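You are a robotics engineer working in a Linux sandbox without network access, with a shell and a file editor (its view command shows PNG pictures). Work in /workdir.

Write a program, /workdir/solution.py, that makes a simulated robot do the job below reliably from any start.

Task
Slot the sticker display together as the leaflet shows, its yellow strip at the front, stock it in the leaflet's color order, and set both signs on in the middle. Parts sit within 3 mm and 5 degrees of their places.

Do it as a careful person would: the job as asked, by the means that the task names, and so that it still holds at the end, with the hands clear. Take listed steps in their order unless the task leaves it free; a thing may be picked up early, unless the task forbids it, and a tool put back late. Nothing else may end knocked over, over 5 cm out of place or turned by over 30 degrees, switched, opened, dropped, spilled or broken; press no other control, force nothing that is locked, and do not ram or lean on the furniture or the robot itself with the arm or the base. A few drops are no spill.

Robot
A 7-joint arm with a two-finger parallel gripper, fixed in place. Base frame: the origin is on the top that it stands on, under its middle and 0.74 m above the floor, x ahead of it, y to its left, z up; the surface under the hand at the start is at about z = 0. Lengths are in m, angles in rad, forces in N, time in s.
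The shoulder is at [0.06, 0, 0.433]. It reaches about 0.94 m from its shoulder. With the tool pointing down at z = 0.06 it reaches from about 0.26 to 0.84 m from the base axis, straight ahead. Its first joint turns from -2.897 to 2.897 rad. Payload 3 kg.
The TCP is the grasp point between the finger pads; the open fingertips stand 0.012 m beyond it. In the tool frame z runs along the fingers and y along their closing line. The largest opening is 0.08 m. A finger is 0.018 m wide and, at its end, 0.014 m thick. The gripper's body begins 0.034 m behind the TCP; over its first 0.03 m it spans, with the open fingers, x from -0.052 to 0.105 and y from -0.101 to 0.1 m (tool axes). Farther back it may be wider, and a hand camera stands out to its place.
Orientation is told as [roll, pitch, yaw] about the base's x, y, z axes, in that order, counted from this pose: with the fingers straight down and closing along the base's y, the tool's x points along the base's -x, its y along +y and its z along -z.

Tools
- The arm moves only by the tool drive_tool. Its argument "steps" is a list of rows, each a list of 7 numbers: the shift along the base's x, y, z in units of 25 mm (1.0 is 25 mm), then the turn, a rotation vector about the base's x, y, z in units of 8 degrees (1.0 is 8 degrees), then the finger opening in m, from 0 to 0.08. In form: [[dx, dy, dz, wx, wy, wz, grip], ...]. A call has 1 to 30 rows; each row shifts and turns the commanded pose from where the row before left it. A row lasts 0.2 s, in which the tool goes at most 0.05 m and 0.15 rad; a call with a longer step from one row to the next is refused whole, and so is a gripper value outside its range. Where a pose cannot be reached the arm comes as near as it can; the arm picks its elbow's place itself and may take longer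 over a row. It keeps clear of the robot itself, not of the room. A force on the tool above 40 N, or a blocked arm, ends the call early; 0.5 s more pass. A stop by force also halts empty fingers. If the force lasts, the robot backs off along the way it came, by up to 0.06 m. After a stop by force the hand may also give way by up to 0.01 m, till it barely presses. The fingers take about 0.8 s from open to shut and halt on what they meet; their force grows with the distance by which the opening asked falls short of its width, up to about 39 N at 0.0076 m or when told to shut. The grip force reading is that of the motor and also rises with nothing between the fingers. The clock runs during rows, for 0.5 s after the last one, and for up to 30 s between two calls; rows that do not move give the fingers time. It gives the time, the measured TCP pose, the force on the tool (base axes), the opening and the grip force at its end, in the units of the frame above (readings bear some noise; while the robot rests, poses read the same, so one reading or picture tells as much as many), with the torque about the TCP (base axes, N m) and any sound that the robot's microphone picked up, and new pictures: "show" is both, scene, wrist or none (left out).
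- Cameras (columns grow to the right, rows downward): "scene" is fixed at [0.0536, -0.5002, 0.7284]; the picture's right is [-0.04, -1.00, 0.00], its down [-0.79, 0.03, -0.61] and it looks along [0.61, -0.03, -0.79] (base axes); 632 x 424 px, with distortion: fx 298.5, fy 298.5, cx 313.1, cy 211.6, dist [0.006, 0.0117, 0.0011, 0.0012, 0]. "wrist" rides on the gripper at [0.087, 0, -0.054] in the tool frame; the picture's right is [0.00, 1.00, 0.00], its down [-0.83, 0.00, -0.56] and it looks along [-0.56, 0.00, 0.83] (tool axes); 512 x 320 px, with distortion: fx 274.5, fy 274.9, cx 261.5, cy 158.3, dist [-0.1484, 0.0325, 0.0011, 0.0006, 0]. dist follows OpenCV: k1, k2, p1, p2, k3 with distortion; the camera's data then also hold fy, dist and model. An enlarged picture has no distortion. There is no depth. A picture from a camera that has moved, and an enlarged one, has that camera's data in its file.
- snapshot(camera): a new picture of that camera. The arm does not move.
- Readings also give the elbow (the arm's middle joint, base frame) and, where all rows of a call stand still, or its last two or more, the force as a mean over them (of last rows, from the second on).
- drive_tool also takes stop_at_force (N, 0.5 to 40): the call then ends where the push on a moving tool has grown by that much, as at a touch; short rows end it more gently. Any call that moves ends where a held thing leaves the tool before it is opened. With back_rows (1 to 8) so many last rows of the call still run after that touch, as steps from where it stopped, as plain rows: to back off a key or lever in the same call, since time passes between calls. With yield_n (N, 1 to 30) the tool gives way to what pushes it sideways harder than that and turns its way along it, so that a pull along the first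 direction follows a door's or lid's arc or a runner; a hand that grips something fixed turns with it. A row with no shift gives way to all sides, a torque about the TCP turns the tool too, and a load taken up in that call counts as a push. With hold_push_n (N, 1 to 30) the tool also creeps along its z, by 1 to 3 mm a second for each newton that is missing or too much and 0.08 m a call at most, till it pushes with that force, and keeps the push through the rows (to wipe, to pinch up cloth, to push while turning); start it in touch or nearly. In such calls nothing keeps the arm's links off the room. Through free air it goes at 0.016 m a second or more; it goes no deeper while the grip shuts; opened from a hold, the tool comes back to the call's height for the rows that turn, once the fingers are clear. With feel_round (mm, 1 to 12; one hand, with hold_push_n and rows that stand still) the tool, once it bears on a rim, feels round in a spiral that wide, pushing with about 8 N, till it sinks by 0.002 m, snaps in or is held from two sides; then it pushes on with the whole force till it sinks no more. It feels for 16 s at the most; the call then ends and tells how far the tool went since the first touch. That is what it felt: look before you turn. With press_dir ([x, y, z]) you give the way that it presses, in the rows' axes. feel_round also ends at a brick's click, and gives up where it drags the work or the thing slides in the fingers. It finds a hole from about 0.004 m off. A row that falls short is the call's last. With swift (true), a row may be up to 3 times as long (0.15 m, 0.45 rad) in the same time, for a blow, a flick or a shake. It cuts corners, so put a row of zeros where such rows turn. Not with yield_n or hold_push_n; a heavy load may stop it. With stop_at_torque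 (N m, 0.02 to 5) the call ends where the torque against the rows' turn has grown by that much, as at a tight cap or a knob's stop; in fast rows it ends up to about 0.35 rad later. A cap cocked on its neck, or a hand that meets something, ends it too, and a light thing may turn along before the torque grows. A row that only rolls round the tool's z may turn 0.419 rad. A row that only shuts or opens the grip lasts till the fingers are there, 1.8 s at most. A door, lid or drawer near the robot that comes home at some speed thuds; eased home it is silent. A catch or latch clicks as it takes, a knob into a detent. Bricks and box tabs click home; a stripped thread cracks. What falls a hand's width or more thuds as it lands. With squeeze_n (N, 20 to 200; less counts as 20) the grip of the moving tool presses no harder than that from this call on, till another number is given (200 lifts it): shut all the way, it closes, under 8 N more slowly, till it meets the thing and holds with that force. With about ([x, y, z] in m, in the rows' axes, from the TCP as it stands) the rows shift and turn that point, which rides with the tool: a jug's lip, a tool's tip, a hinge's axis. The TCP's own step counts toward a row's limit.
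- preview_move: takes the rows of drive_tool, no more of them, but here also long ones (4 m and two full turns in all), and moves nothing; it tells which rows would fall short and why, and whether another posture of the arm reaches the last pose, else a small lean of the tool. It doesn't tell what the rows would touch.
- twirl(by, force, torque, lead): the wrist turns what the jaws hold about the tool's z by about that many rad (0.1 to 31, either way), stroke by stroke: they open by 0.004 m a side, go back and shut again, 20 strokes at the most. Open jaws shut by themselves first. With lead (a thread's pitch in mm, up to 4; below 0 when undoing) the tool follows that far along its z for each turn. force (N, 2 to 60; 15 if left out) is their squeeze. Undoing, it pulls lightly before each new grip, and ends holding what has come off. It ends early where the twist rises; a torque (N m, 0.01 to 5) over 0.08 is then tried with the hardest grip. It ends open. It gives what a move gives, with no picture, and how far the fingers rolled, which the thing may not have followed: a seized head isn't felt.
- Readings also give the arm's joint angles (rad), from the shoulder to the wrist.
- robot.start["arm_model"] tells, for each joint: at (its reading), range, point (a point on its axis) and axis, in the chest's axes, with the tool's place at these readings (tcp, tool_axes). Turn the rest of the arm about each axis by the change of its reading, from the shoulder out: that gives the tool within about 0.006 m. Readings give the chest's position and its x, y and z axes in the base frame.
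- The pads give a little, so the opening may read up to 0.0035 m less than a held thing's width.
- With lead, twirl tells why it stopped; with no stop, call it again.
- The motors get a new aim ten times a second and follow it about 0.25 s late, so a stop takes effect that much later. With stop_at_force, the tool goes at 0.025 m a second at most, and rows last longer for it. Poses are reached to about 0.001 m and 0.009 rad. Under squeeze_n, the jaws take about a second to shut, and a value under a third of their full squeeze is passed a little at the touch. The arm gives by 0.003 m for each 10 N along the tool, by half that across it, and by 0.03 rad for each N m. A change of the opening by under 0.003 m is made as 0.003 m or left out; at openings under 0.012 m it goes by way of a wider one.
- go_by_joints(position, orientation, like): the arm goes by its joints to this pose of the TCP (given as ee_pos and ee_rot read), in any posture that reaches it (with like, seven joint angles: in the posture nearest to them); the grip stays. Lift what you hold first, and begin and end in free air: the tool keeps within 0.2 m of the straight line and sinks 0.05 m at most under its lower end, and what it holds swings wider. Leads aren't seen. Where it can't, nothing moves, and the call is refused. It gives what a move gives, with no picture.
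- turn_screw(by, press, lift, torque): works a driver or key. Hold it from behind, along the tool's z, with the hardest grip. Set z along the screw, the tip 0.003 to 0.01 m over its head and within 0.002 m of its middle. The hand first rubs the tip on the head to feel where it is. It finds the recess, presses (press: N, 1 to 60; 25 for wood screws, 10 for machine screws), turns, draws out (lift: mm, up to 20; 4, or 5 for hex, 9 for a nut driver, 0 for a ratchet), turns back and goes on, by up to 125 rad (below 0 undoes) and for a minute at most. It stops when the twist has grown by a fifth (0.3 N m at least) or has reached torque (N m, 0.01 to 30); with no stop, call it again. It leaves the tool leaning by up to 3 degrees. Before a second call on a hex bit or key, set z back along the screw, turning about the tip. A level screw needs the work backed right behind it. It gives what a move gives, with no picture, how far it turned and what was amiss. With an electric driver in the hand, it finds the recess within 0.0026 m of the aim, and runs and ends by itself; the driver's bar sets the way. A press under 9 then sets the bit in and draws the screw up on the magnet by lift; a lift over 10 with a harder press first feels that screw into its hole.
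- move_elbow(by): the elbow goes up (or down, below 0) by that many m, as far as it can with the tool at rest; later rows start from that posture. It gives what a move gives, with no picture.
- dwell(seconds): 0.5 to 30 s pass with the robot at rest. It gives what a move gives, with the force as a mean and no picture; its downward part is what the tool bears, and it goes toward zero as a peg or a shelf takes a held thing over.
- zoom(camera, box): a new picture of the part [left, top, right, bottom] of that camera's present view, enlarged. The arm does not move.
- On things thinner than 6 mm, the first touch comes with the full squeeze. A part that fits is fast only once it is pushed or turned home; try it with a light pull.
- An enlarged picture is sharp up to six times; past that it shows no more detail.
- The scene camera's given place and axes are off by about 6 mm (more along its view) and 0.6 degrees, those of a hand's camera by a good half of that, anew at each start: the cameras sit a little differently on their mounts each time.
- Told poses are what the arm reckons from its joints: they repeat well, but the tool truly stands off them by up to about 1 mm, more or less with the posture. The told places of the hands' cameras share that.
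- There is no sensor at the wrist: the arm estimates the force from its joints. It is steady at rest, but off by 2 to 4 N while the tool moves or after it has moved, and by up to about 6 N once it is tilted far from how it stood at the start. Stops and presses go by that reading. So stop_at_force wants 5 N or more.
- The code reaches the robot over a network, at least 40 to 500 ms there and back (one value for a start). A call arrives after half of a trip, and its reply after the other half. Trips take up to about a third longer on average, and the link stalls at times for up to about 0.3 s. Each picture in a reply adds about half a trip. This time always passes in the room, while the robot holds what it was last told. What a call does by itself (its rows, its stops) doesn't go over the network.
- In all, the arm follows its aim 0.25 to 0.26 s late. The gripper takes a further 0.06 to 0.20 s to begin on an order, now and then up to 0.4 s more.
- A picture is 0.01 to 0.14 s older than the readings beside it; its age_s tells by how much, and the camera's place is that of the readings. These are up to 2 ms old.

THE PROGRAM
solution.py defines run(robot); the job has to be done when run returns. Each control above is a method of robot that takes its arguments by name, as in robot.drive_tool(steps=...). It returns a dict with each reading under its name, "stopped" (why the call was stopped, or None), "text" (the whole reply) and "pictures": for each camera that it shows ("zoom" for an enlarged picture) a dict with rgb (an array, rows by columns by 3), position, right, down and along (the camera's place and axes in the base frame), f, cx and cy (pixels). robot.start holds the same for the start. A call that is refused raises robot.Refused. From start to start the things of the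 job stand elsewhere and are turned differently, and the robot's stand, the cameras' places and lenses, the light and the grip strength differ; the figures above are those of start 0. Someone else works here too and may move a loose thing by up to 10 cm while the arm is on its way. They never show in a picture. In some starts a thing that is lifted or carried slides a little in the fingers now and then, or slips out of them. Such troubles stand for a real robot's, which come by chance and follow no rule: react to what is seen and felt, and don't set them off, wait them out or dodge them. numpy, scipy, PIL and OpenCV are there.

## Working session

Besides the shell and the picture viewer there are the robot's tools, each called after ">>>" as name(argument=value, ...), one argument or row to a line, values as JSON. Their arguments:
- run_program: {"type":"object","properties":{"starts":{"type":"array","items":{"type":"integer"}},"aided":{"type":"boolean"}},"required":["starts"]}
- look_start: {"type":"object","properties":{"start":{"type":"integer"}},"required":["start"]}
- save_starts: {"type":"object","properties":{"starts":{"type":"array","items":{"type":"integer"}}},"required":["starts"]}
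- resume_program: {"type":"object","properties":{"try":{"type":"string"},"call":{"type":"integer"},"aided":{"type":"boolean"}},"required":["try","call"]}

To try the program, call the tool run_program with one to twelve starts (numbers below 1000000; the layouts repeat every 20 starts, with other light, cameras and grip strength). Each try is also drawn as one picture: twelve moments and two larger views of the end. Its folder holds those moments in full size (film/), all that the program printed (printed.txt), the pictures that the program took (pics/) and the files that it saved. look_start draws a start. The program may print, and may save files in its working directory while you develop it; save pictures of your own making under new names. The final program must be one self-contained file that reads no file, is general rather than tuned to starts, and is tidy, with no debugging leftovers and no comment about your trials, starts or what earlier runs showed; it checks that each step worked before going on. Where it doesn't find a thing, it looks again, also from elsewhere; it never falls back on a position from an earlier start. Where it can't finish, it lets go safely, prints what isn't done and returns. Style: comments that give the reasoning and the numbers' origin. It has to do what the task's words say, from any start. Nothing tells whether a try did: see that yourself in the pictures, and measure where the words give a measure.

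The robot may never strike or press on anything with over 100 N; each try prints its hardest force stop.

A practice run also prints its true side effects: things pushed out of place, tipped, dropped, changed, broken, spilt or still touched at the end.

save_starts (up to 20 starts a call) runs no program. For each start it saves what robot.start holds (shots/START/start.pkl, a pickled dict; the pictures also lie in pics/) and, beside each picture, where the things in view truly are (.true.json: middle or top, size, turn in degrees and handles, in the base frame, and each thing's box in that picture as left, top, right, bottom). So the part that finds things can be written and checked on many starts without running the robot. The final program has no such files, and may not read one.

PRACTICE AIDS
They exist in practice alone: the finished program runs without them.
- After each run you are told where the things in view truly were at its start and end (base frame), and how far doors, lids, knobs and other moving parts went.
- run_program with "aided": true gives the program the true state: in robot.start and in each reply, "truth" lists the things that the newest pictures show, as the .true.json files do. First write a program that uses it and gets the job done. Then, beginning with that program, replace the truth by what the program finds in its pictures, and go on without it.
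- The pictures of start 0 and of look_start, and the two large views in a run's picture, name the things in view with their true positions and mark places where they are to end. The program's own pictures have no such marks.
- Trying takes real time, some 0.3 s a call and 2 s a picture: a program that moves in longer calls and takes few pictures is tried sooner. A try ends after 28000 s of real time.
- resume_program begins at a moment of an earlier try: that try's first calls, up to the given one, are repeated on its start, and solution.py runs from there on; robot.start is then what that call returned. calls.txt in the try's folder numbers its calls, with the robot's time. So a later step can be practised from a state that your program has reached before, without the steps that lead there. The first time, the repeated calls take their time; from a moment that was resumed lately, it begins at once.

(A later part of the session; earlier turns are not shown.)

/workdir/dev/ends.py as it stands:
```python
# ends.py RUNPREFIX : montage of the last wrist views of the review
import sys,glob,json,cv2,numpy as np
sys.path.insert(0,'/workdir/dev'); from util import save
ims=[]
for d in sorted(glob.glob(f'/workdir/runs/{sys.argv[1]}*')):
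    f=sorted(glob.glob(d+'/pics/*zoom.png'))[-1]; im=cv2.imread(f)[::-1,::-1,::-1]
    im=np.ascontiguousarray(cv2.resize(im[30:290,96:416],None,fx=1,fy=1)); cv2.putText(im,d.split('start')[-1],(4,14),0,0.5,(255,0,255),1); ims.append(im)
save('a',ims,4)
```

>>> run_program(
  starts=[200,201,202,203,204,205,206,207,208,209,210,211],
  aided=false,
)

```text
start 200: the program ran to its end; ended at 1309 s after 547 calls; force stops 1, the hardest at 40 N; side effects: none; picture: runs/052_start200/film.png
truly, at the start (base frame, m): low step middle [0.301, -0.219, 0.021], turned -133.0 degrees; high step middle [0.262, -0.191, 0.033], turned 45.0 degrees; stepped side middle [0.38, -0.112, 0.06], turned 45.0 degrees; stepped side middle [0.426, -0.066, 0.06], turned 45.0 degrees; slotted rail middle [0.463, -0.393, 0.02], turned 45.0 degrees; slotted rail middle [0.424, -0.354, 0.02], turned 45.0 degrees; slotted rail middle [0.385, -0.315, 0.02], turned 45.0 degrees; back panel middle [0.346, -0.276, 0.032], turned 45.0 degrees; red sticker box middle [0.717, 0.03, 0.041], turned 77.0 degrees; orange sticker box middle [0.675, -0.158, 0.041], turned 10.0 degrees; yellow sticker box middle [0.878, 0.017, 0.041], turned -80.0 degrees; green sticker box middle [0.583, -0.278, 0.041], turned -61.0 degrees; teal sticker box middle [0.865, 0.087, 0.041], turned 26.0 degrees; blue sticker box middle [0.774, -0.063, 0.041], turned -106.0 degrees; purple sticker box middle [0.803, -0.107, 0.041], turned 30.0 degrees; pink sticker box middle [0.643, 0.208, 0.041], turned 85.0 degrees
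truly, at the end (base frame, m): high step middle [0.54, -0.115, 0.051], turned 45.0 degrees; stepped side middle [0.608, -0.077, 0.07], turned 45.0 degrees; stepped side middle [0.502, -0.183, 0.07], turned 45.0 degrees; slotted rail middle [0.563, -0.139, 0.062], turned 45.0 degrees; slotted rail middle [0.581, -0.157, 0.038], turned 45.0 degrees; slotted rail middle [0.546, -0.121, 0.086], turned 45.0 degrees; back panel middle [0.528, -0.104, 0.098], turned -135.0 degrees; red sticker box middle [0.537, -0.18, 0.059], turned 45.0 degrees; orange sticker box middle [0.571, -0.147, 0.059], turned 45.0 degrees; yellow sticker box middle [0.607, -0.115, 0.059], turned 46.0 degrees; green sticker box middle [0.522, -0.162, 0.083], turned 45.0 degrees; teal sticker box middle [0.555, -0.13, 0.083], turned 45.0 degrees; blue sticker box middle [0.588, -0.095, 0.083], turned -135.0 degrees; purple sticker box middle [0.504, -0.146, 0.107], turned 45.0 degrees; pink sticker box middle [0.538, -0.112, 0.107], turned 45.0 degrees; brown sticker box middle [0.57, -0.079, 0.107], turned -135.0 degrees
The display is built, stocked and signed.

start 201: the program ran to its end; ended at 852 s after 357 calls; force stops 0; side effects: none; picture: runs/052_start201/film.png
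truly, at the start (base frame, m): low step middle [0.375, -0.163, 0.021], turned 45.0 degrees; high step middle [0.332, -0.12, 0.033], turned 45.0 degrees; stepped side middle [0.451, -0.041, 0.06], turned 45.0 degrees; stepped side middle [0.497, 0.005, 0.06], turned 45.0 degrees; slotted rail middle [0.534, -0.322, 0.02], turned 45.0 degrees; slotted rail middle [0.495, -0.283, 0.02], turned 45.0 degrees; slotted rail middle [0.456, -0.244, 0.02], turned 45.0 degrees; back panel middle [0.417, -0.205, 0.032], turned 45.0 degrees; red sticker box middle [0.726, 0.043, 0.041], turned 152.0 degrees; orange sticker box middle [0.841, -0.041, 0.041], turned 56.0 degrees; yellow sticker box middle [0.872, 0.168, 0.041], turned 149.0 degrees; green sticker box middle [0.87, 0.022, 0.041], turned -36.0 degrees; teal sticker box middle [0.91, 0.074, 0.041], turned 28.0 degrees; blue sticker box middle [0.695, 0.115, 0.041], turned 60.0 degrees; purple sticker box middle [0.823, 0.066, 0.041], turned 161.0 degrees; pink sticker box middle [0.779, 0.279, 0.041], turned -162.0 degrees
truly, at the end (base frame, m): stepped side middle [0.679, -0.008, 0.07], turned 45.0 degrees; stepped side middle [0.574, -0.114, 0.07], turned 45.0 degrees; slotted rail middle [0.618, -0.052, 0.086], turned 45.0 degrees; slotted rail middle [0.653, -0.087, 0.038], turned 45.0 degrees; slotted rail middle [0.635, -0.069, 0.062], turned 45.0 degrees; back panel middle [0.601, -0.034, 0.098], turned 45.0 degrees; red sticker box middle [0.609, -0.112, 0.059], turned -135.0 degrees; orange sticker box middle [0.643, -0.079, 0.059], turned 45.0 degrees; yellow sticker box middle [0.676, -0.044, 0.059], turned -135.0 degrees; green sticker box middle [0.593, -0.094, 0.083], turned 45.0 degrees; teal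 sticker box middle [0.627, -0.061, 0.083], turned 45.0 degrees; blue sticker box middle [0.659, -0.029, 0.083], turned -135.0 degrees; purple sticker box middle [0.576, -0.079, 0.107], turned -135.0 degrees; pink sticker box middle [0.61, -0.044, 0.107], turned -135.0 degrees; brown sticker box middle [0.643, -0.012, 0.107], turned 45.0 degrees; large sign middle [0.6, -0.035, 0.146], turned 45.0 degrees
The display is built, stocked and signed.

start 202: the program ran to its end; ended at 956 s after 418 calls; force stops 0; side effects: none; picture: runs/052_start202/film.png
truly, at the start (base frame, m): low step middle [0.25, -0.18, 0.021], turned 0.0 degrees; high step middle [0.25, -0.12, 0.033], turned 0.0 degrees; stepped side middle [0.39, -0.148, 0.06], turned 0.0 degrees; stepped side middle [0.455, -0.148, 0.06], turned 0.0 degrees; slotted rail middle [0.25, -0.405, 0.02], turned 0.0 degrees; slotted rail middle [0.25, -0.35, 0.02], turned 0.0 degrees; slotted rail middle [0.25, -0.295, 0.02], turned 0.0 degrees; back panel middle [0.25, -0.24, 0.032], turned 0.0 degrees; red sticker box middle [0.464, -0.398, 0.041], turned 173.0 degrees; orange sticker box middle [0.763, -0.307, 0.041], turned 38.0 degrees; yellow sticker box middle [0.637, -0.438, 0.041], turned 118.0 degrees; green sticker box middle [0.544, -0.411, 0.041], turned 168.0 degrees; teal sticker box middle [0.863, -0.188, 0.041], turned 152.0 degrees; blue sticker box middle [0.674, -0.37, 0.041], turned -143.0 degrees; purple sticker box middle [0.495, -0.129, 0.041], turned 161.0 degrees; pink sticker box middle [0.73, -0.183, 0.041], turned -18.0 degrees
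truly, at the end (base frame, m): stepped side middle [0.575, -0.285, 0.07], turned 0.0 degrees; stepped side middle [0.425, -0.285, 0.07], turned 0.0 degrees; slotted rail middle [0.5, -0.273, 0.086], turned 0.0 degrees; slotted rail middle [0.5, -0.322, 0.038], turned 0.0 degrees; slotted rail middle [0.5, -0.297, 0.062], turned 0.0 degrees; back panel middle [0.5, -0.249, 0.098], turned 0.0 degrees; red sticker box middle [0.452, -0.309, 0.059], turned -180.0 degrees; orange sticker box middle [0.499, -0.309, 0.059], turned 0.0 degrees; yellow sticker box middle [0.547, -0.308, 0.059], turned -180.0 degrees; green sticker box middle [0.452, -0.286, 0.083], turned -180.0 degrees; teal sticker box middle [0.499, -0.284, 0.083], turned 0.0 degrees; blue sticker box middle [0.547, -0.284, 0.083], turned -180.0 degrees; purple sticker box middle [0.452, -0.261, 0.107], turned -180.0 degrees; pink sticker box middle [0.499, -0.262, 0.107], turned -180.0 degrees; brown sticker box middle [0.547, -0.26, 0.107], turned -180.0 degrees; large sign middle [0.5, -0.249, 0.146], turned 0.0 degrees
The display is built, stocked and signed.

start 203: the program ran to its end; ended at 734 s after 348 calls; force stops 0; side effects: none; picture: runs/052_start203/film.png
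truly, at the start (base frame, m): low step middle [0.293, -0.274, 0.021], turned 45.0 degrees; high step middle [0.303, -0.163, 0.033], turned 42.0 degrees; stepped side middle [0.38, -0.112, 0.06], turned 45.0 degrees; stepped side middle [0.426, -0.066, 0.06], turned 45.0 degrees; slotted rail middle [0.463, -0.393, 0.02], turned 45.0 degrees; slotted rail middle [0.424, -0.354, 0.02], turned 45.0 degrees; slotted rail middle [0.385, -0.315, 0.02], turned 45.0 degrees; back panel middle [0.346, -0.276, 0.032], turned 45.0 degrees; red sticker box middle [0.694, 0.064, 0.041], turned -32.0 degrees; orange sticker box middle [0.709, -0.136, 0.041], turned 142.0 degrees; yellow sticker box middle [0.702, -0.189, 0.041], turned 137.0 degrees; green sticker box middle [0.666, -0.222, 0.041], turned -14.0 degrees; teal sticker box middle [0.853, 0.076, 0.041], turned -142.0 degrees; blue sticker box middle [0.826, 0.129, 0.041], turned -34.0 degrees; purple sticker box middle [0.686, 0.238, 0.041], turned -97.0 degrees; pink sticker box middle [0.909, 0.038, 0.041], turned -151.0 degrees
truly, at the end (base frame, m): stepped side middle [0.608, -0.079, 0.07], turned 45.0 degrees; stepped side middle [0.503, -0.184, 0.07], turned 45.0 degrees; slotted rail middle [0.564, -0.14, 0.062], turned 45.0 degrees; slotted rail middle [0.582, -0.157, 0.038], turned 45.0 degrees; slotted rail middle [0.547, -0.123, 0.086], turned 45.0 degrees; back panel middle [0.53, -0.105, 0.098], turned 45.0 degrees; red sticker box middle [0.539, -0.182, 0.059], turned -135.0 degrees; orange sticker box middle [0.573, -0.148, 0.059], turned -135.0 degrees; yellow sticker box middle [0.606, -0.115, 0.059], turned 45.0 degrees; green sticker box middle [0.523, -0.165, 0.083], turned 45.0 degrees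; teal sticker box middle [0.555, -0.131, 0.083], turned -135.0 degrees; blue sticker box middle [0.589, -0.098, 0.083], turned -135.0 degrees; purple sticker box middle [0.504, -0.148, 0.107], turned -135.0 degrees; pink sticker box middle [0.538, -0.115, 0.107], turned -135.0 degrees; brown sticker box middle [0.572, -0.08, 0.107], turned -135.0 degrees; large sign middle [0.53, -0.106, 0.146], turned 45.0 degrees
The display is built, stocked and signed.

start 204: the program ran to its end; ended at 799 s after 365 calls; force stops 0; side effects: none; picture: runs/052_start204/film.png
truly, at the start (base frame, m): low step middle [0.304, -0.233, 0.021], turned 45.0 degrees; high step middle [0.262, -0.191, 0.033], turned 45.0 degrees; stepped side middle [0.38, -0.112, 0.06], turned 45.0 degrees; stepped side middle [0.426, -0.066, 0.06], turned 45.0 degrees; slotted rail middle [0.463, -0.393, 0.02], turned 45.0 degrees; slotted rail middle [0.424, -0.354, 0.02], turned 45.0 degrees; slotted rail middle [0.385, -0.315, 0.02], turned 45.0 degrees; back panel middle [0.346, -0.276, 0.032], turned 45.0 degrees; red sticker box middle [0.912, 0.045, 0.041], turned 39.0 degrees; orange sticker box middle [0.74, 0.221, 0.041], turned 67.0 degrees; yellow sticker box middle [0.665, -0.235, 0.041], turned -90.0 degrees; green sticker box middle [0.805, -0.002, 0.041], turned -68.0 degrees; teal sticker box middle [0.691, -0.165, 0.041], turned -45.0 degrees; blue sticker box middle [0.865, 0.075, 0.041], turned -167.0 degrees; purple sticker box middle [0.694, 0.006, 0.041], turned 80.0 degrees; pink sticker box middle [0.704, 0.153, 0.041], turned -51.0 degrees
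truly, at the end (base frame, m): stepped side middle [0.502, -0.183, 0.07], turned 45.0 degrees; stepped side middle [0.608, -0.078, 0.07], turned 45.0 degrees; slotted rail middle [0.581, -0.156, 0.038], turned 45.0 degrees; slotted rail middle [0.563, -0.139, 0.062], turned 45.0 degrees; slotted rail middle [0.546, -0.122, 0.086], turned 45.0 degrees; back panel middle [0.529, -0.104, 0.098], turned 45.0 degrees; red sticker box middle [0.538, -0.182, 0.059], turned 45.0 degrees; orange sticker box middle [0.571, -0.147, 0.059], turned 45.0 degrees; yellow sticker box middle [0.605, -0.113, 0.059], turned -135.0 degrees; green sticker box middle [0.52, -0.164, 0.083], turned -135.0 degrees; teal sticker box middle [0.554, -0.131, 0.083], turned 45.0 degrees; blue sticker box middle [0.588, -0.098, 0.083], turned -135.0 degrees; purple sticker box middle [0.504, -0.148, 0.107], turned 45.0 degrees; pink sticker box middle [0.538, -0.114, 0.107], turned 45.0 degrees; brown sticker box middle [0.57, -0.079, 0.107], turned 45.0 degrees; large sign middle [0.528, -0.105, 0.146], turned 45.0 degrees
The display is built, stocked and signed.

start 205: the program ran to its end; ended at 683 s after 333 calls; force stops 0; side effects: none; picture: runs/052_start205/film.png
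truly, at the start (base frame, m): low step middle [0.356, -0.076, 0.021], turned 43.0 degrees; high step middle [0.262, -0.049, 0.033], turned 45.0 degrees; stepped side middle [0.38, 0.03, 0.06], turned 45.0 degrees; stepped side middle [0.426, 0.076, 0.06], turned 45.0 degrees; slotted rail middle [0.463, -0.251, 0.02], turned 45.0 degrees; slotted rail middle [0.424, -0.212, 0.02], turned 45.0 degrees; slotted rail middle [0.385, -0.173, 0.02], turned 45.0 degrees; back panel middle [0.346, -0.134, 0.032], turned 45.0 degrees; red sticker box middle [0.727, -0.017, 0.041], turned -109.0 degrees; orange sticker box middle [0.782, 0.148, 0.041], turned 120.0 degrees; yellow sticker box middle [0.73, 0.188, 0.041], turned 6.0 degrees; green sticker box middle [0.833, 0.088, 0.041], turned -135.0 degrees; teal sticker box middle [0.74, 0.32, 0.041], turned -140.0 degrees; blue sticker box middle [0.446, 0.128, 0.041], turned -49.0 degrees; purple sticker box middle [0.719, 0.261, 0.041], turned -26.0 degrees; pink sticker box middle [0.834, 0.202, 0.041], turned -129.0 degrees
truly, at the end (base frame, m): high step middle [0.54, 0.026, 0.051], turned 45.0 degrees; stepped side middle [0.608, 0.063, 0.07], turned 45.0 degrees; stepped side middle [0.503, -0.043, 0.07], turned 45.0 degrees; slotted rail middle [0.581, -0.016, 0.038], turned 45.0 degrees; slotted rail middle [0.564, 0.001, 0.062], turned 45.0 degrees; slotted rail middle [0.547, 0.019, 0.086], turned 45.0 degrees; back panel middle [0.53, 0.036, 0.098], turned 45.0 degrees; red sticker box middle [0.538, -0.04, 0.059], turned -135.0 degrees; orange sticker box middle [0.572, -0.007, 0.059], turned 45.0 degrees; yellow sticker box middle [0.606, 0.026, 0.059], turned 45.0 degrees; green sticker box middle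 [0.522, -0.024, 0.083], turned -136.0 degrees; teal sticker box middle [0.555, 0.009, 0.083], turned -135.0 degrees; blue sticker box middle [0.588, 0.043, 0.083], turned -135.0 degrees; purple sticker box middle [0.506, -0.006, 0.107], turned -135.0 degrees; pink sticker box middle [0.539, 0.026, 0.107], turned -135.0 degrees; brown sticker box middle [0.572, 0.06, 0.107], turned 45.0 degrees
The display is built, stocked and signed.

start 206: the program ran to its end; ended at 734 s after 369 calls; force stops 0; side effects: none; picture: runs/052_start206/film.png
truly, at the start (base frame, m): low step middle [0.304, -0.233, 0.021], turned 45.0 degrees; high step middle [0.262, -0.191, 0.033], turned 45.0 degrees; stepped side middle [0.38, -0.112, 0.06], turned 45.0 degrees; stepped side middle [0.426, -0.066, 0.06], turned 45.0 degrees; slotted rail middle [0.463, -0.393, 0.02], turned 45.0 degrees; slotted rail middle [0.424, -0.354, 0.02], turned 45.0 degrees; slotted rail middle [0.385, -0.315, 0.02], turned 45.0 degrees; back panel middle [0.346, -0.276, 0.032], turned 45.0 degrees; red sticker box middle [0.79, 0.095, 0.041], turned -158.0 degrees; orange sticker box middle [0.449, -0.029, 0.041], turned -9.0 degrees; yellow sticker box middle [0.506, 0.06, 0.041], turned 59.0 degrees; green sticker box middle [0.699, 0.216, 0.041], turned -47.0 degrees; teal sticker box middle [0.894, 0.005, 0.041], turned -41.0 degrees; blue sticker box middle [0.748, 0.051, 0.041], turned 6.0 degrees; purple sticker box middle [0.701, -0.019, 0.041], turned -168.0 degrees; pink sticker box middle [0.691, -0.142, 0.041], turned -15.0 degrees
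truly, at the end (base frame, m): stepped side middle [0.608, -0.078, 0.07], turned 45.0 degrees; stepped side middle [0.502, -0.184, 0.07], turned 45.0 degrees; slotted rail middle [0.564, -0.14, 0.062], turned 45.0 degrees; slotted rail middle [0.581, -0.157, 0.038], turned 45.0 degrees; slotted rail middle [0.547, -0.122, 0.086], turned 45.0 degrees; back panel middle [0.529, -0.105, 0.098], turned 45.0 degrees; red sticker box middle [0.538, -0.183, 0.059], turned -135.0 degrees; orange sticker box middle [0.572, -0.147, 0.059], turned 45.0 degrees; yellow sticker box middle [0.606, -0.115, 0.059], turned 45.0 degrees; green sticker box middle [0.521, -0.164, 0.083], turned -135.0 degrees; teal sticker box middle [0.554, -0.13, 0.083], turned 45.0 degrees; blue sticker box middle [0.59, -0.098, 0.083], turned 45.0 degrees; purple sticker box middle [0.505, -0.147, 0.107], turned -135.0 degrees; pink sticker box middle [0.539, -0.114, 0.107], turned 45.0 degrees; brown sticker box middle [0.573, -0.08, 0.107], turned -135.0 degrees; large sign middle [0.53, -0.105, 0.146], turned 45.0 degrees
The display is built, stocked and signed.

start 207: the program ran to its end; ended at 984 s after 404 calls; force stops 0; side effects: none; picture: runs/052_start207/film.png
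truly, at the start (base frame, m): low step middle [0.259, -0.146, 0.021], turned 40.0 degrees; high step middle [0.262, -0.049, 0.033], turned 45.0 degrees; stepped side middle [0.38, 0.03, 0.06], turned 45.0 degrees; stepped side middle [0.426, 0.076, 0.06], turned 45.0 degrees; slotted rail middle [0.463, -0.251, 0.02], turned 45.0 degrees; slotted rail middle [0.424, -0.212, 0.02], turned 45.0 degrees; slotted rail middle [0.385, -0.173, 0.02], turned 45.0 degrees; back panel middle [0.346, -0.134, 0.032], turned 45.0 degrees; red sticker box middle [0.802, 0.076, 0.041], turned -59.0 degrees; orange sticker box middle [0.845, 0.336, 0.023], turned 51.0 degrees; yellow sticker box middle [0.75, 0.143, 0.041], turned -163.0 degrees; green sticker box middle [0.719, 0.221, 0.041], turned 133.0 degrees; teal sticker box middle [0.907, 0.179, 0.041], turned 163.0 degrees; blue sticker box middle [0.49, 0.185, 0.041], turned 41.0 degrees; purple sticker box middle [0.624, 0.223, 0.041], turned 18.0 degrees; pink sticker box middle [0.764, 0.023, 0.041], turned -68.0 degrees
truly, at the end (base frame, m): stepped side middle [0.608, 0.063, 0.07], turned 45.0 degrees; stepped side middle [0.502, -0.042, 0.07], turned 45.0 degrees; slotted rail middle [0.564, 0.002, 0.062], turned 45.0 degrees; slotted rail middle [0.581, -0.015, 0.038], turned 45.0 degrees; slotted rail middle [0.546, 0.019, 0.086], turned 45.0 degrees; back panel middle [0.529, 0.037, 0.098], turned 45.0 degrees; red sticker box middle [0.538, -0.041, 0.059], turned -135.0 degrees; orange sticker box middle [0.572, -0.007, 0.059], turned -135.0 degrees; yellow sticker box middle [0.606, 0.027, 0.059], turned -135.0 degrees; green sticker box middle [0.521, -0.023, 0.083], turned 45.0 degrees; teal sticker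 box middle [0.554, 0.011, 0.083], turned 45.0 degrees; blue sticker box middle [0.589, 0.043, 0.083], turned 45.0 degrees; purple sticker box middle [0.505, -0.006, 0.107], turned -135.0 degrees; pink sticker box middle [0.538, 0.027, 0.107], turned -135.0 degrees; brown sticker box middle [0.571, 0.061, 0.107], turned -135.0 degrees; large sign middle [0.529, 0.036, 0.146], turned 45.0 degrees
The display is built, stocked and signed.

start 208: the program ran to its end; ended at 694 s after 336 calls; force stops 0; side effects: none; picture: runs/052_start208/film.png
truly, at the start (base frame, m): low step middle [0.304, -0.233, 0.021], turned 45.0 degrees; high step middle [0.262, -0.191, 0.033], turned 45.0 degrees; stepped side middle [0.38, -0.112, 0.06], turned 45.0 degrees; stepped side middle [0.426, -0.066, 0.06], turned 45.0 degrees; slotted rail middle [0.463, -0.393, 0.02], turned 45.0 degrees; slotted rail middle [0.424, -0.354, 0.02], turned 45.0 degrees; slotted rail middle [0.385, -0.315, 0.02], turned 45.0 degrees; back panel middle [0.346, -0.276, 0.032], turned 45.0 degrees; red sticker box middle [0.674, -0.166, 0.041], turned -105.0 degrees; orange sticker box middle [0.536, 0.01, 0.041], turned 137.0 degrees; yellow sticker box middle [0.611, 0.065, 0.041], turned -78.0 degrees; green sticker box middle [0.539, 0.065, 0.041], turned -45.0 degrees; teal sticker box middle [0.887, -0.013, 0.041], turned -34.0 degrees; blue sticker box middle [0.716, -0.189, 0.041], turned 46.0 degrees; purple sticker box middle [0.757, 0.136, 0.041], turned -137.0 degrees; pink sticker box middle [0.791, -0.045, 0.041], turned -170.0 degrees
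truly, at the end (base frame, m): stepped side middle [0.608, -0.079, 0.07], turned 45.0 degrees; stepped side middle [0.503, -0.184, 0.07], turned 45.0 degrees; slotted rail middle [0.581, -0.158, 0.038], turned 45.0 degrees; slotted rail middle [0.564, -0.14, 0.062], turned 45.0 degrees; slotted rail middle [0.547, -0.123, 0.086], turned 45.0 degrees; back panel middle [0.53, -0.105, 0.098], turned 45.0 degrees; red sticker box middle [0.538, -0.183, 0.059], turned -135.0 degrees; orange sticker box middle [0.573, -0.148, 0.059], turned 45.0 degrees; yellow sticker box middle [0.605, -0.115, 0.059], turned -135.0 degrees; green sticker box middle [0.522, -0.165, 0.083], turned -135.0 degrees; teal sticker box middle [0.556, -0.131, 0.083], turned 45.0 degrees; blue sticker box middle [0.589, -0.097, 0.083], turned 45.0 degrees; purple sticker box middle [0.505, -0.148, 0.107], turned -135.0 degrees; pink sticker box middle [0.539, -0.115, 0.107], turned -135.0 degrees; brown sticker box middle [0.572, -0.081, 0.107], turned 45.0 degrees; large sign middle [0.53, -0.106, 0.146], turned 45.0 degrees
The display is built, stocked and signed.

start 209: the program ran to its end; ended at 1375 s after 504 calls; force stops 0; side effects: none; picture: runs/052_start209/film.png
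truly, at the start (base frame, m): low step middle [0.304, -0.233, 0.021], turned 45.0 degrees; high step middle [0.262, -0.191, 0.033], turned 45.0 degrees; stepped side middle [0.38, -0.112, 0.06], turned 45.0 degrees; stepped side middle [0.426, -0.066, 0.06], turned 45.0 degrees; slotted rail middle [0.463, -0.393, 0.02], turned 45.0 degrees; slotted rail middle [0.424, -0.354, 0.02], turned 45.0 degrees; slotted rail middle [0.385, -0.315, 0.02], turned 45.0 degrees; back panel middle [0.346, -0.276, 0.032], turned 45.0 degrees; red sticker box middle [0.732, 0.182, 0.041], turned -44.0 degrees; orange sticker box middle [0.605, 0.19, 0.041], turned -170.0 degrees; yellow sticker box middle [0.657, 0.091, 0.041], turned 167.0 degrees; green sticker box middle [0.694, 0.223, 0.041], turned 47.0 degrees; teal sticker box middle [0.889, -0.016, 0.041], turned 156.0 degrees; blue sticker box middle [0.657, -0.192, 0.041], turned -136.0 degrees; purple sticker box middle [0.757, 0.094, 0.041], turned -114.0 degrees; pink sticker box middle [0.871, 0.059, 0.041], turned 166.0 degrees
truly, at the end (base frame, m): high step middle [0.539, -0.116, 0.051], turned 45.0 degrees; stepped side middle [0.608, -0.078, 0.07], turned 45.0 degrees; stepped side middle [0.502, -0.184, 0.07], turned 45.0 degrees; slotted rail middle [0.564, -0.139, 0.062], turned 45.0 degrees; slotted rail middle [0.581, -0.157, 0.038], turned 45.0 degrees; slotted rail middle [0.547, -0.123, 0.086], turned 45.0 degrees; back panel middle [0.529, -0.105, 0.098], turned 45.0 degrees; red sticker box middle [0.537, -0.182, 0.059], turned -135.0 degrees; orange sticker box middle [0.571, -0.149, 0.059], turned -135.0 degrees; yellow sticker box middle [0.604, -0.115, 0.059], turned 45.0 degrees; green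 sticker box middle [0.52, -0.165, 0.083], turned 45.0 degrees; teal sticker box middle [0.553, -0.132, 0.083], turned -135.0 degrees; blue sticker box middle [0.588, -0.097, 0.083], turned -135.0 degrees; purple sticker box middle [0.504, -0.149, 0.107], turned -135.0 degrees; pink sticker box middle [0.538, -0.115, 0.107], turned -135.0 degrees; brown sticker box middle [0.57, -0.081, 0.107], turned 45.0 degrees
The teal box is given up for now: there is no way to grip the teal box.
Not in place: teal box.

start 210: the program ran to its end; ended at 917 s after 422 calls; force stops 0; side effects: none; picture: runs/052_start210/film.png
truly, at the start (base frame, m): low step middle [0.304, -0.233, 0.021], turned 45.0 degrees; high step middle [0.262, -0.191, 0.033], turned 45.0 degrees; stepped side middle [0.38, -0.112, 0.06], turned 45.0 degrees; stepped side middle [0.426, -0.066, 0.06], turned 45.0 degrees; slotted rail middle [0.463, -0.393, 0.02], turned 45.0 degrees; slotted rail middle [0.424, -0.354, 0.02], turned 45.0 degrees; slotted rail middle [0.385, -0.315, 0.02], turned 45.0 degrees; back panel middle [0.346, -0.276, 0.032], turned 45.0 degrees; red sticker box middle [0.704, -0.142, 0.041], turned 20.0 degrees; orange sticker box middle [0.725, 0.035, 0.041], turned 118.0 degrees; yellow sticker box middle [0.46, -0.053, 0.041], turned -27.0 degrees; green sticker box middle [0.465, 0.025, 0.041], turned 51.0 degrees; teal sticker box middle [0.843, 0.192, 0.009], turned 143.0 degrees; blue sticker box middle [0.813, -0.04, 0.041], turned -52.0 degrees; purple sticker box middle [0.75, -0.118, 0.041], turned -53.0 degrees; pink sticker box middle [0.863, 0.061, 0.041], turned 106.0 degrees
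truly, at the end (base frame, m): stepped side middle [0.608, -0.078, 0.07], turned 45.0 degrees; stepped side middle [0.503, -0.184, 0.07], turned 45.0 degrees; slotted rail middle [0.564, -0.139, 0.062], turned 45.0 degrees; slotted rail middle [0.581, -0.157, 0.038], turned 45.0 degrees; slotted rail middle [0.547, -0.123, 0.086], turned 45.0 degrees; back panel middle [0.529, -0.105, 0.098], turned 45.0 degrees; red sticker box middle [0.539, -0.181, 0.059], turned 45.0 degrees; orange sticker box middle [0.573, -0.147, 0.059], turned 45.0 degrees; yellow sticker box middle [0.605, -0.114, 0.059], turned 45.0 degrees; green sticker box middle [0.521, -0.165, 0.083], turned 45.0 degrees; teal sticker box middle [0.555, -0.132, 0.083], turned -134.0 degrees; blue sticker box middle [0.588, -0.097, 0.083], turned -135.0 degrees; purple sticker box middle [0.505, -0.147, 0.107], turned -135.0 degrees; pink sticker box middle [0.54, -0.114, 0.107], turned 45.0 degrees; brown sticker box middle [0.572, -0.082, 0.107], turned -135.0 degrees; large sign middle [0.53, -0.105, 0.146], turned 45.0 degrees
The display is built, stocked and signed.

start 211: the program ran to its end; ended at 1251 s after 502 calls; force stops 0; side effects: none; picture: runs/052_start211/film.png
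truly, at the start (base frame, m): low step middle [0.375, -0.233, 0.021], turned 45.0 degrees; high step middle [0.332, -0.191, 0.033], turned 45.0 degrees; stepped side middle [0.451, -0.112, 0.06], turned 45.0 degrees; stepped side middle [0.497, -0.066, 0.06], turned 45.0 degrees; slotted rail middle [0.534, -0.393, 0.02], turned 45.0 degrees; slotted rail middle [0.495, -0.354, 0.02], turned 45.0 degrees; slotted rail middle [0.456, -0.315, 0.02], turned 45.0 degrees; back panel middle [0.417, -0.276, 0.032], turned 45.0 degrees; red sticker box middle [0.838, 0.256, 0.009], turned -56.0 degrees; orange sticker box middle [0.787, -0.081, 0.041], turned 7.0 degrees; yellow sticker box middle [0.718, -0.211, 0.041], turned 28.0 degrees; green sticker box middle [0.867, -0.058, 0.041], turned 61.0 degrees; teal sticker box middle [0.755, -0.154, 0.041], turned -84.0 degrees; blue sticker box middle [0.706, -0.006, 0.041], turned -178.0 degrees; purple sticker box middle [0.763, 0.21, 0.041], turned 143.0 degrees; pink sticker box middle [0.682, 0.182, 0.041], turned 113.0 degrees
truly, at the end (base frame, m): stepped side middle [0.68, -0.078, 0.07], turned 45.0 degrees; stepped side middle [0.574, -0.184, 0.07], turned 45.0 degrees; slotted rail middle [0.635, -0.14, 0.062], turned 45.0 degrees; slotted rail middle [0.653, -0.158, 0.038], turned 45.0 degrees; slotted rail middle [0.618, -0.123, 0.086], turned 45.0 degrees; back panel middle [0.601, -0.105, 0.098], turned 45.0 degrees; red sticker box middle [0.609, -0.182, 0.059], turned 45.0 degrees; orange sticker box middle [0.644, -0.148, 0.059], turned 45.0 degrees; yellow sticker box middle [0.677, -0.115, 0.059], turned 45.0 degrees; green sticker box middle [0.593, -0.166, 0.083], turned 45.0 degrees; teal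 sticker box middle [0.626, -0.131, 0.083], turned -135.0 degrees; blue sticker box middle [0.661, -0.098, 0.083], turned -135.0 degrees; purple sticker box middle [0.577, -0.149, 0.107], turned -135.0 degrees; pink sticker box middle [0.61, -0.114, 0.107], turned 45.0 degrees; brown sticker box middle [0.643, -0.082, 0.107], turned 45.0 degrees; large sign middle [0.601, -0.105, 0.146], turned 45.0 degrees
The display is built, stocked and signed.
```

```bash
cd /workdir && md5sum solution.py && python3 dev/ends.py 052 && for d in runs/052_start*; do echo "== $d: $(grep -ci 'thud' $d/calls.txt) thuds; $(cat $d/printed.txt | tr '\n' ' ')"; done; ls runs/052_start209 runs/052_start209/pics | head -30; head -5 runs/052_start209/calls.txt | cut -c1-300
```

```text
31de38ec1abc2934bdc8b729b55f9ca4  solution.py
== runs/052_start200: 0 thuds; The display is built, stocked and signed. 
== runs/052_start201: 0 thuds; The display is built, stocked and signed. 
== runs/052_start202: 0 thuds; The display is built, stocked and signed. 
== runs/052_start203: 0 thuds; The display is built, stocked and signed. 
== runs/052_start204: 0 thuds; The display is built, stocked and signed. 
== runs/052_start205: 0 thuds; The display is built, stocked and signed. 
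== runs/052_start206: 0 thuds; The display is built, stocked and signed. 
== runs/052_start207: 0 thuds; The display is built, stocked and signed. 
== runs/052_start208: 0 thuds; The display is built, stocked and signed. 
== runs/052_start209: 0 thuds; The teal box is given up for now: there is no way to grip the teal box. Not in place: teal box. 
== runs/052_start210: 0 thuds; The display is built, stocked and signed. 
== runs/052_start211: 0 thuds; The display is built, stocked and signed. 
runs/052_start209:
calls.txt
film
film.png
pics
printed.txt
solution.py

runs/052_start209/pics:
000_scene.json
000_scene.png
000_wrist.json
000_wrist.png
001_zoom.json
001_zoom.png
004_zoom.json
004_zoom.png
008_zoom.json
008_zoom.png
010_zoom.json
010_zoom.png
017_zoom.json
017_zoom.png
020_zoom.json
020_zoom.png
023_zoom.json
023_zoom.png
025_zoom.json
025_zoom.png
028_zoom.json
1 1.9 s zoom
2 5.8 s drive_tool
3 5.9 s zoom
4 13.6 s drive_tool
5 14.9 s drive_tool
```

View /workdir/runs/052_start209/film.png

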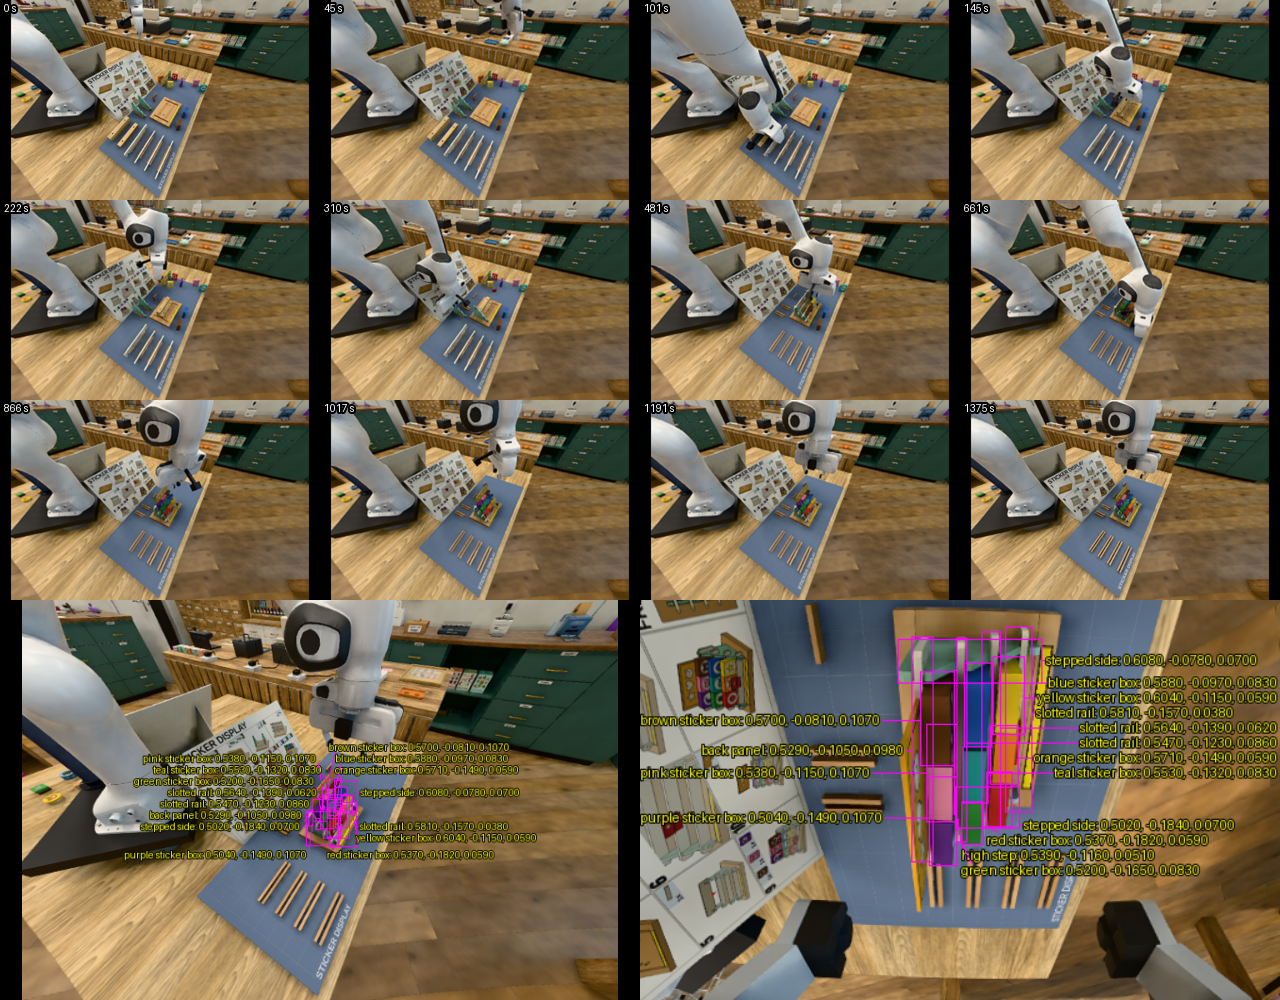

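View /workdir/v/a.png

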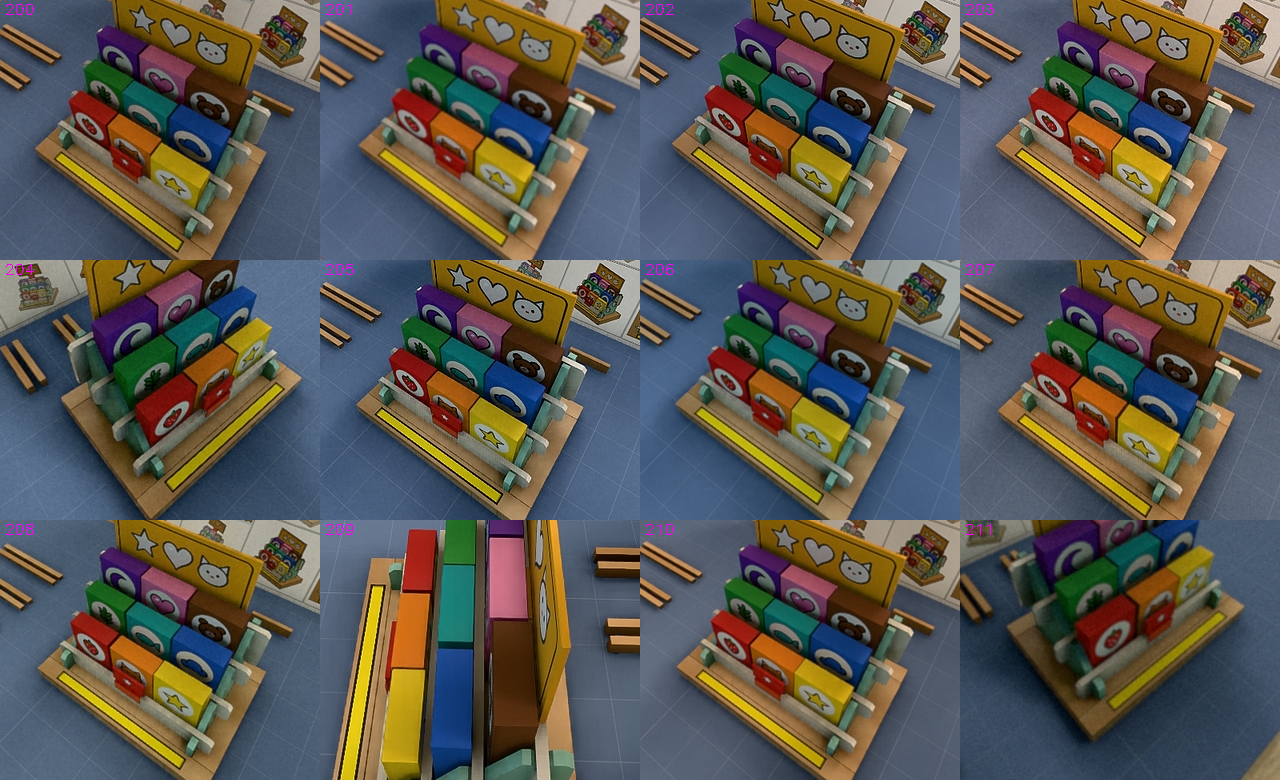

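```bash
cd /workdir && cat dev/ends.py dev/mont.py; awk '$4=="zoom"{printf "%s(%d) ",$1,$2}' runs/052_start209/calls.txt; echo; ls runs/052_start209/film
```

```text
# ends.py RUNPREFIX : montage of the last wrist views of the review
import sys,glob,json,cv2,numpy as np
sys.path.insert(0,'/workdir/dev'); from util import save
ims=[]
for d in sorted(glob.glob(f'/workdir/runs/{sys.argv[1]}*')):
    f=sorted(glob.glob(d+'/pics/*zoom.png'))[-1]; im=cv2.imread(f)[::-1,::-1,::-1]
    im=np.ascontiguousarray(cv2.resize(im[30:290,96:416],None,fx=1,fy=1)); cv2.putText(im,d.split('start')[-1],(4,14),0,0.5,(255,0,255),1); ims.append(im)
save('a',ims,4)
import sys,numpy as np
from PIL import Image, ImageDraw
rot='-r' in sys.argv
if rot: sys.argv.remove('-r')
out=sys.argv[1]; cols=int(sys.argv[2]); ims=[Image.open(f).convert('RGB') for f in sys.argv[3:]]
if rot: ims=[i.rotate(180) for i in ims]
for i,f in zip(ims,sys.argv[3:]): ImageDraw.Draw(i).text((3,3),f.split('/')[-1][:-4],fill=(255,0,255))
w=max(i.width for i in ims); h=max(i.height for i in ims)
rows=(len(ims)+cols-1)//cols
M=Image.new('RGB',(w*cols,h*rows))
for k,i in enumerate(ims): M.paste(i,((k%cols)*w,(k//cols)*h))
M.save(out)
1(1) 3(5) 6(15) 8(17) 13(32) 15(38) 17(45) 19(49) 21(52) 23(58) 25(63) 28(90) 30(95) 32(97) 36(102) 38(107) 43(118) 45(120) 47(124) 49(127) 53(132) 55(137) 59(145) 61(151) 63(158) 65(165) 68(178) 75(200) 77(207) 79(214) 82(227) 86(245) 88(248) 93(259) 98(273) 100(274) 105(282) 110(296) 113(305) 115(308) 117(310) 122(319) 127(330) 129(336) 131(340) 136(348) 140(356) 142(360) 144(363) 146(366) 151(375) 155(383) 157(387) 159(389) 164(398) 168(405) 170(409) 172(411) 177(420) 181(429) 183(433) 185(436) 190(445) 194(452) 196(456) 198(459) 202(464) 204(471) 208(481) 210(487) 212(493) 216(497) 218(502) 223(511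) 225(514) 229(519) 231(523) 235(534) 237(541) 239(543) 243(548) 245(556) 249(566) 251(572) 253(574) 257(579) 259(582) 264(594) 266(598) 268(601) 272(606) 274(612) 278(622) 280(626) 282(628) 286(633) 288(641) 292(651) 294(657) 296(659) 300(664) 302(668) 307(680) 309(684) 311(686) 315(691) 317(698) 321(709) 323(713) 325(715) 329(720) 331(726) 335(736) 337(740) 339(741) 344(751) 348(759) 350(763) 352(767) 353(769) 355(774) 356(775) 358(777) 360(783) 361(784) 363(789) 365(793) 368(802) 370(809) 373(822) 379(850) 382(859) 384(866) 387(879) 393(907) 396(916) 398(923) 401(936) 407(965) 410(974) 412(981) 415(994) 421(1025) 424(1034) 426(1041) 429(1054) 435(1085) 438(1095) 440(1102) 443(1115) 449(1146) 452(1155) 454(1162) 457(1175) 463(1206) 466(1215) 468(1222) 471(1235) 477(1266) 480(1275) 482(1282) 485(1295) 491(1326) 494(1336) 496(1343) 499(1356) 
00_0s.png
01_45s.png
02_101s.png
03_145s.png
04_222s.png
05_310s.png
06_481s.png
07_661s.png
08_866s.png
09_1017s.png
10_1191s.png
11_1375s.png
```

```bash
cd /workdir && cat > /tmp/e052.py <<'E'
import numpy as np
# true end positions (mm) from the reply: two sides, then red orange yellow green teal blue purple pink brown
R={200:[(608,-77),(502,-183),(537,-180),(571,-147),(607,-115),(522,-162),(555,-130),(588,-95),(504,-146),(538,-112),(570,-79)],
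201:[(679,-8),(574,-114),(609,-112),(643,-79),(676,-44),(593,-94),(627,-61),(659,-29),(576,-79),(610,-44),(643,-12)],
202:[(575,-285),(425,-285),(452,-309),(499,-309),(547,-308),(452,-286),(499,-284),(547,-284),(452,-261),(499,-262),(547,-260)],
203:[(608,-79),(503,-184),(539,-182),(573,-148),(606,-115),(523,-165),(555,-131),(589,-98),(504,-148),(538,-115),(572,-80)],
204:[(608,-78),(502,-183),(538,-182),(571,-147),(605,-113),(520,-164),(554,-131),(588,-98),(504,-148),(538,-114),(570,-79)],
205:[(608,63),(503,-43),(538,-40),(572,-7),(606,26),(522,-24),(555,9),(588,43),(506,-6),(539,26),(572,60)],
206:[(608,-78),(502,-184),(538,-183),(572,-147),(606,-115),(521,-164),(554,-130),(590,-98),(505,-147),(539,-114),(573,-80)],
207:[(608,63),(502,-42),(538,-41),(572,-7),(606,27),(521,-23),(554,11),(589,43),(505,-6),(538,27),(571,61)],
208:[(608,-79),(503,-184),(538,-183),(573,-148),(605,-115),(522,-165),(556,-131),(589,-97),(505,-148),(539,-115),(572,-81)],
209:[(608,-78),(502,-184),(537,-182),(571,-149),(604,-115),(520,-165),(553,-132),(588,-97),(504,-149),(538,-115),(570,-81)],
210:[(608,-78),(503,-184),(539,-181),(573,-147),(605,-114),(521,-165),(555,-132),(588,-97),(505,-147),(540,-114),(572,-82)],
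211:[(680,-78),(574,-184),(609,-182),(644,-148),(677,-115),(593,-166),(626,-131),(661,-98),(577,-149),(610,-114),(643,-82)]}
A=[]
for k,v in R.items():
    v=np.array(v,float); c=v[:2].mean(0); a=0 if k==202 else np.pi/4
    p=(v[2:]-c)@np.array([[np.cos(a),-np.sin(a)],[np.sin(a),np.cos(a)]])
    e=p-[((i%3-1)*47,(i//3-1)*24.5) for i in range(9)]; A.append(e)
    print(k,' '.join('%5.1f/%4.1f'%tuple(x) for x in e),' max %.1f'%np.linalg.norm(e,axis=1).max())
A=np.array(A); print('mean',' '.join('%5.1f/%4.1f'%tuple(x) for x in A.mean(0))); print('std ',' '.join('%5.1f/%4.1f'%tuple(x) for x in A.std(0)))
E
python3 /tmp/e052.py; ls shots/0 shots/0/pics; awk '$4=="zoom"{printf "%s(%d) ",$1,$2}' runs/052_start200/calls.txt
```

```text
200  -1.1/ 1.9  -0.7/ 1.2   0.4/-1.7   1.0/ 0.7   0.0/ 0.0   1.1/ 1.4  -0.4/ 0.2   0.7/ 0.2  -0.3/ 1.0  max 2.2
201  -1.4/ 0.8  -1.1/ 0.1   0.0/ 1.5  -0.0/ 0.4   0.4/-0.4  -1.4/-0.4  -1.4/-1.5   0.4/-0.8  -0.7/-1.5  max 2.1
202  -1.0/ 0.5  -1.0/ 0.5   0.0/ 1.5  -1.0/-1.0  -1.0/ 1.0   0.0/ 1.0  -1.0/-0.5  -1.0/-1.5   0.0/ 0.5  max 1.8
203  -0.4/ 0.5   0.7/ 0.5   0.4/ 0.5   0.3/-0.7  -0.0/ 0.7   0.4/ 0.0  -1.1/ 0.2  -0.7/-0.5   1.1/ 0.2  max 1.1
204  -1.4/ 0.1  -0.4/ 1.5   0.7/ 1.5  -1.4/ 1.1  -1.1/ 0.4  -0.7/-0.4  -1.4/-0.8  -0.4/-0.8   0.0/ 1.3  max 1.8
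205  -0.7/ 1.5  -0.4/ 0.8   0.0/ 0.1  -0.7/-0.4  -1.1/-0.4  -0.7/ 0.4   0.7/-0.8  -0.4/-1.5   0.0/-0.8  max 1.7
206  -1.8/-0.2   0.7/ 1.2   0.4/-0.2  -0.4/ 0.7  -0.0/ 1.4   1.1/-1.4   0.3/-0.5   0.7/-1.2   1.8/-1.2  max 2.1
207  -1.4/ 0.1  -0.4/ 0.1   0.7/ 0.1  -0.7/ 0.4  -0.4/ 1.1   0.0/-1.1  -0.0/-0.8  -0.4/-0.8   0.0/-0.1  max 1.4
208  -1.8/ 0.5   0.7/ 0.5  -0.3/ 1.2  -0.4/-0.0   0.7/ 0.0   1.1/ 0.7  -0.4/-0.5  -0.0/-1.2   0.4/-0.5  max 1.8
209  -1.8/ 1.2  -1.4/ 0.5  -1.0/ 1.2  -1.8/ 0.7  -2.1/ 0.7   0.4/ 0.7  -1.8/-1.2  -0.7/-1.2  -1.0/ 0.2  max 2.2
210  -0.0/ 0.8   1.1/ 0.8   0.0/ 1.5  -1.4/ 0.4  -1.1/-0.4   0.0/ 1.1  -0.0/-0.1   1.1/-1.5  -0.7/-1.5  max 1.9
211  -1.8/ 1.2   0.0/ 0.5  -0.3/ 0.5  -1.8/-0.7  -0.7/ 0.7   0.4/-0.7  -1.1/-1.9  -0.0/-0.5  -1.0/-1.2  max 2.2
mean  -1.2/ 0.7  -0.2/ 0.7   0.1/ 0.6  -0.7/ 0.1  -0.5/ 0.4   0.1/ 0.1  -0.6/-0.7  -0.1/-0.9  -0.0/-0.3
std    0.6/ 0.6   0.8/ 0.4   0.5/ 0.9   0.8/ 0.6   0.8/ 0.6   0.7/ 0.9   0.7/ 0.6   0.6/ 0.5   0.8/ 0.9
shots/0:
pics
start.pkl

shots/0/pics:
000_scene.json
000_scene.png
000_scene.true.json
000_wrist.json
000_wrist.png
000_wrist.true.json
1(1) 3(5) 5(11) 7(13) 9(17) 11(22) 13(29) 15(33) 17(37) 19(43) 21(49) 24(74) 26(82) 28(88) 32(93) 34(101) 39(114) 41(116) 45(122) 47(127) 51(135) 53(139) 55(142) 59(147) 61(151) 65(159) 67(165) 69(167) 74(175) 79(187) 81(189) 83(191) 88(201) 92(212) 94(218) 96(221) 101(230) 105(239) 107(243) 109(246) 114(256) 118(265) 120(269) 122(272) 127(282) 131(291) 133(294) 135(296) 143(310) 145(313) 147(320) 151(336) 154(355) 156(364) 161(371) 168(387) 170(394) 173(409) 175(416) 177(423) 185(447) 191(465) 193(472) 197(489) 200(507) 202(511) 207(521) 212(533) 214(536) 219(545) 230(570) 241(596) 257(637) 261(647) 265(663) 268(674) 270(677) 275(687) 279(697) 281(705) 283(712) 286(725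) 288(728) 290(731) 298(747) 300(749) 302(756) 305(770) 307(773) 309(776) 314(786) 318(794) 320(798) 322(800) 326(806) 329(815) 334(827) 336(835) 338(837) 342(843) 344(847) 349(859) 351(862) 353(867) 355(870) 359(875) 361(880) 366(892) 368(895) 370(901) 372(904) 376(909) 378(913) 383(925) 385(931) 387(933) 391(939) 396(947) 398(950) 400(957) 403(970) 406(982) 408(984) 412(990) 414(996) 419(1009) 421(1016) 423(1018) 427(1024) 429(1030) 434(1043) 436(1048) 438(1051) 442(1056) 447(1067) 449(1069) 451(1076) 454(1089) 456(1095) 458(1097) 462(1102) 465(1114) 470(1126) 472(1129) 474(1136) 477(1150) 480(1162) 482(1165) 486(1170) 488(1177) 493(1189) 495(1193) 497(1196) 501(1202) 503(1207) 508(1219) 510(1223) 512(1225) 519(1236) 521(1238) 523(1245) 526(1259) 529(1271) 531(1273) 536(1284) 540(1294) 542(1298) 544(1302) 
```

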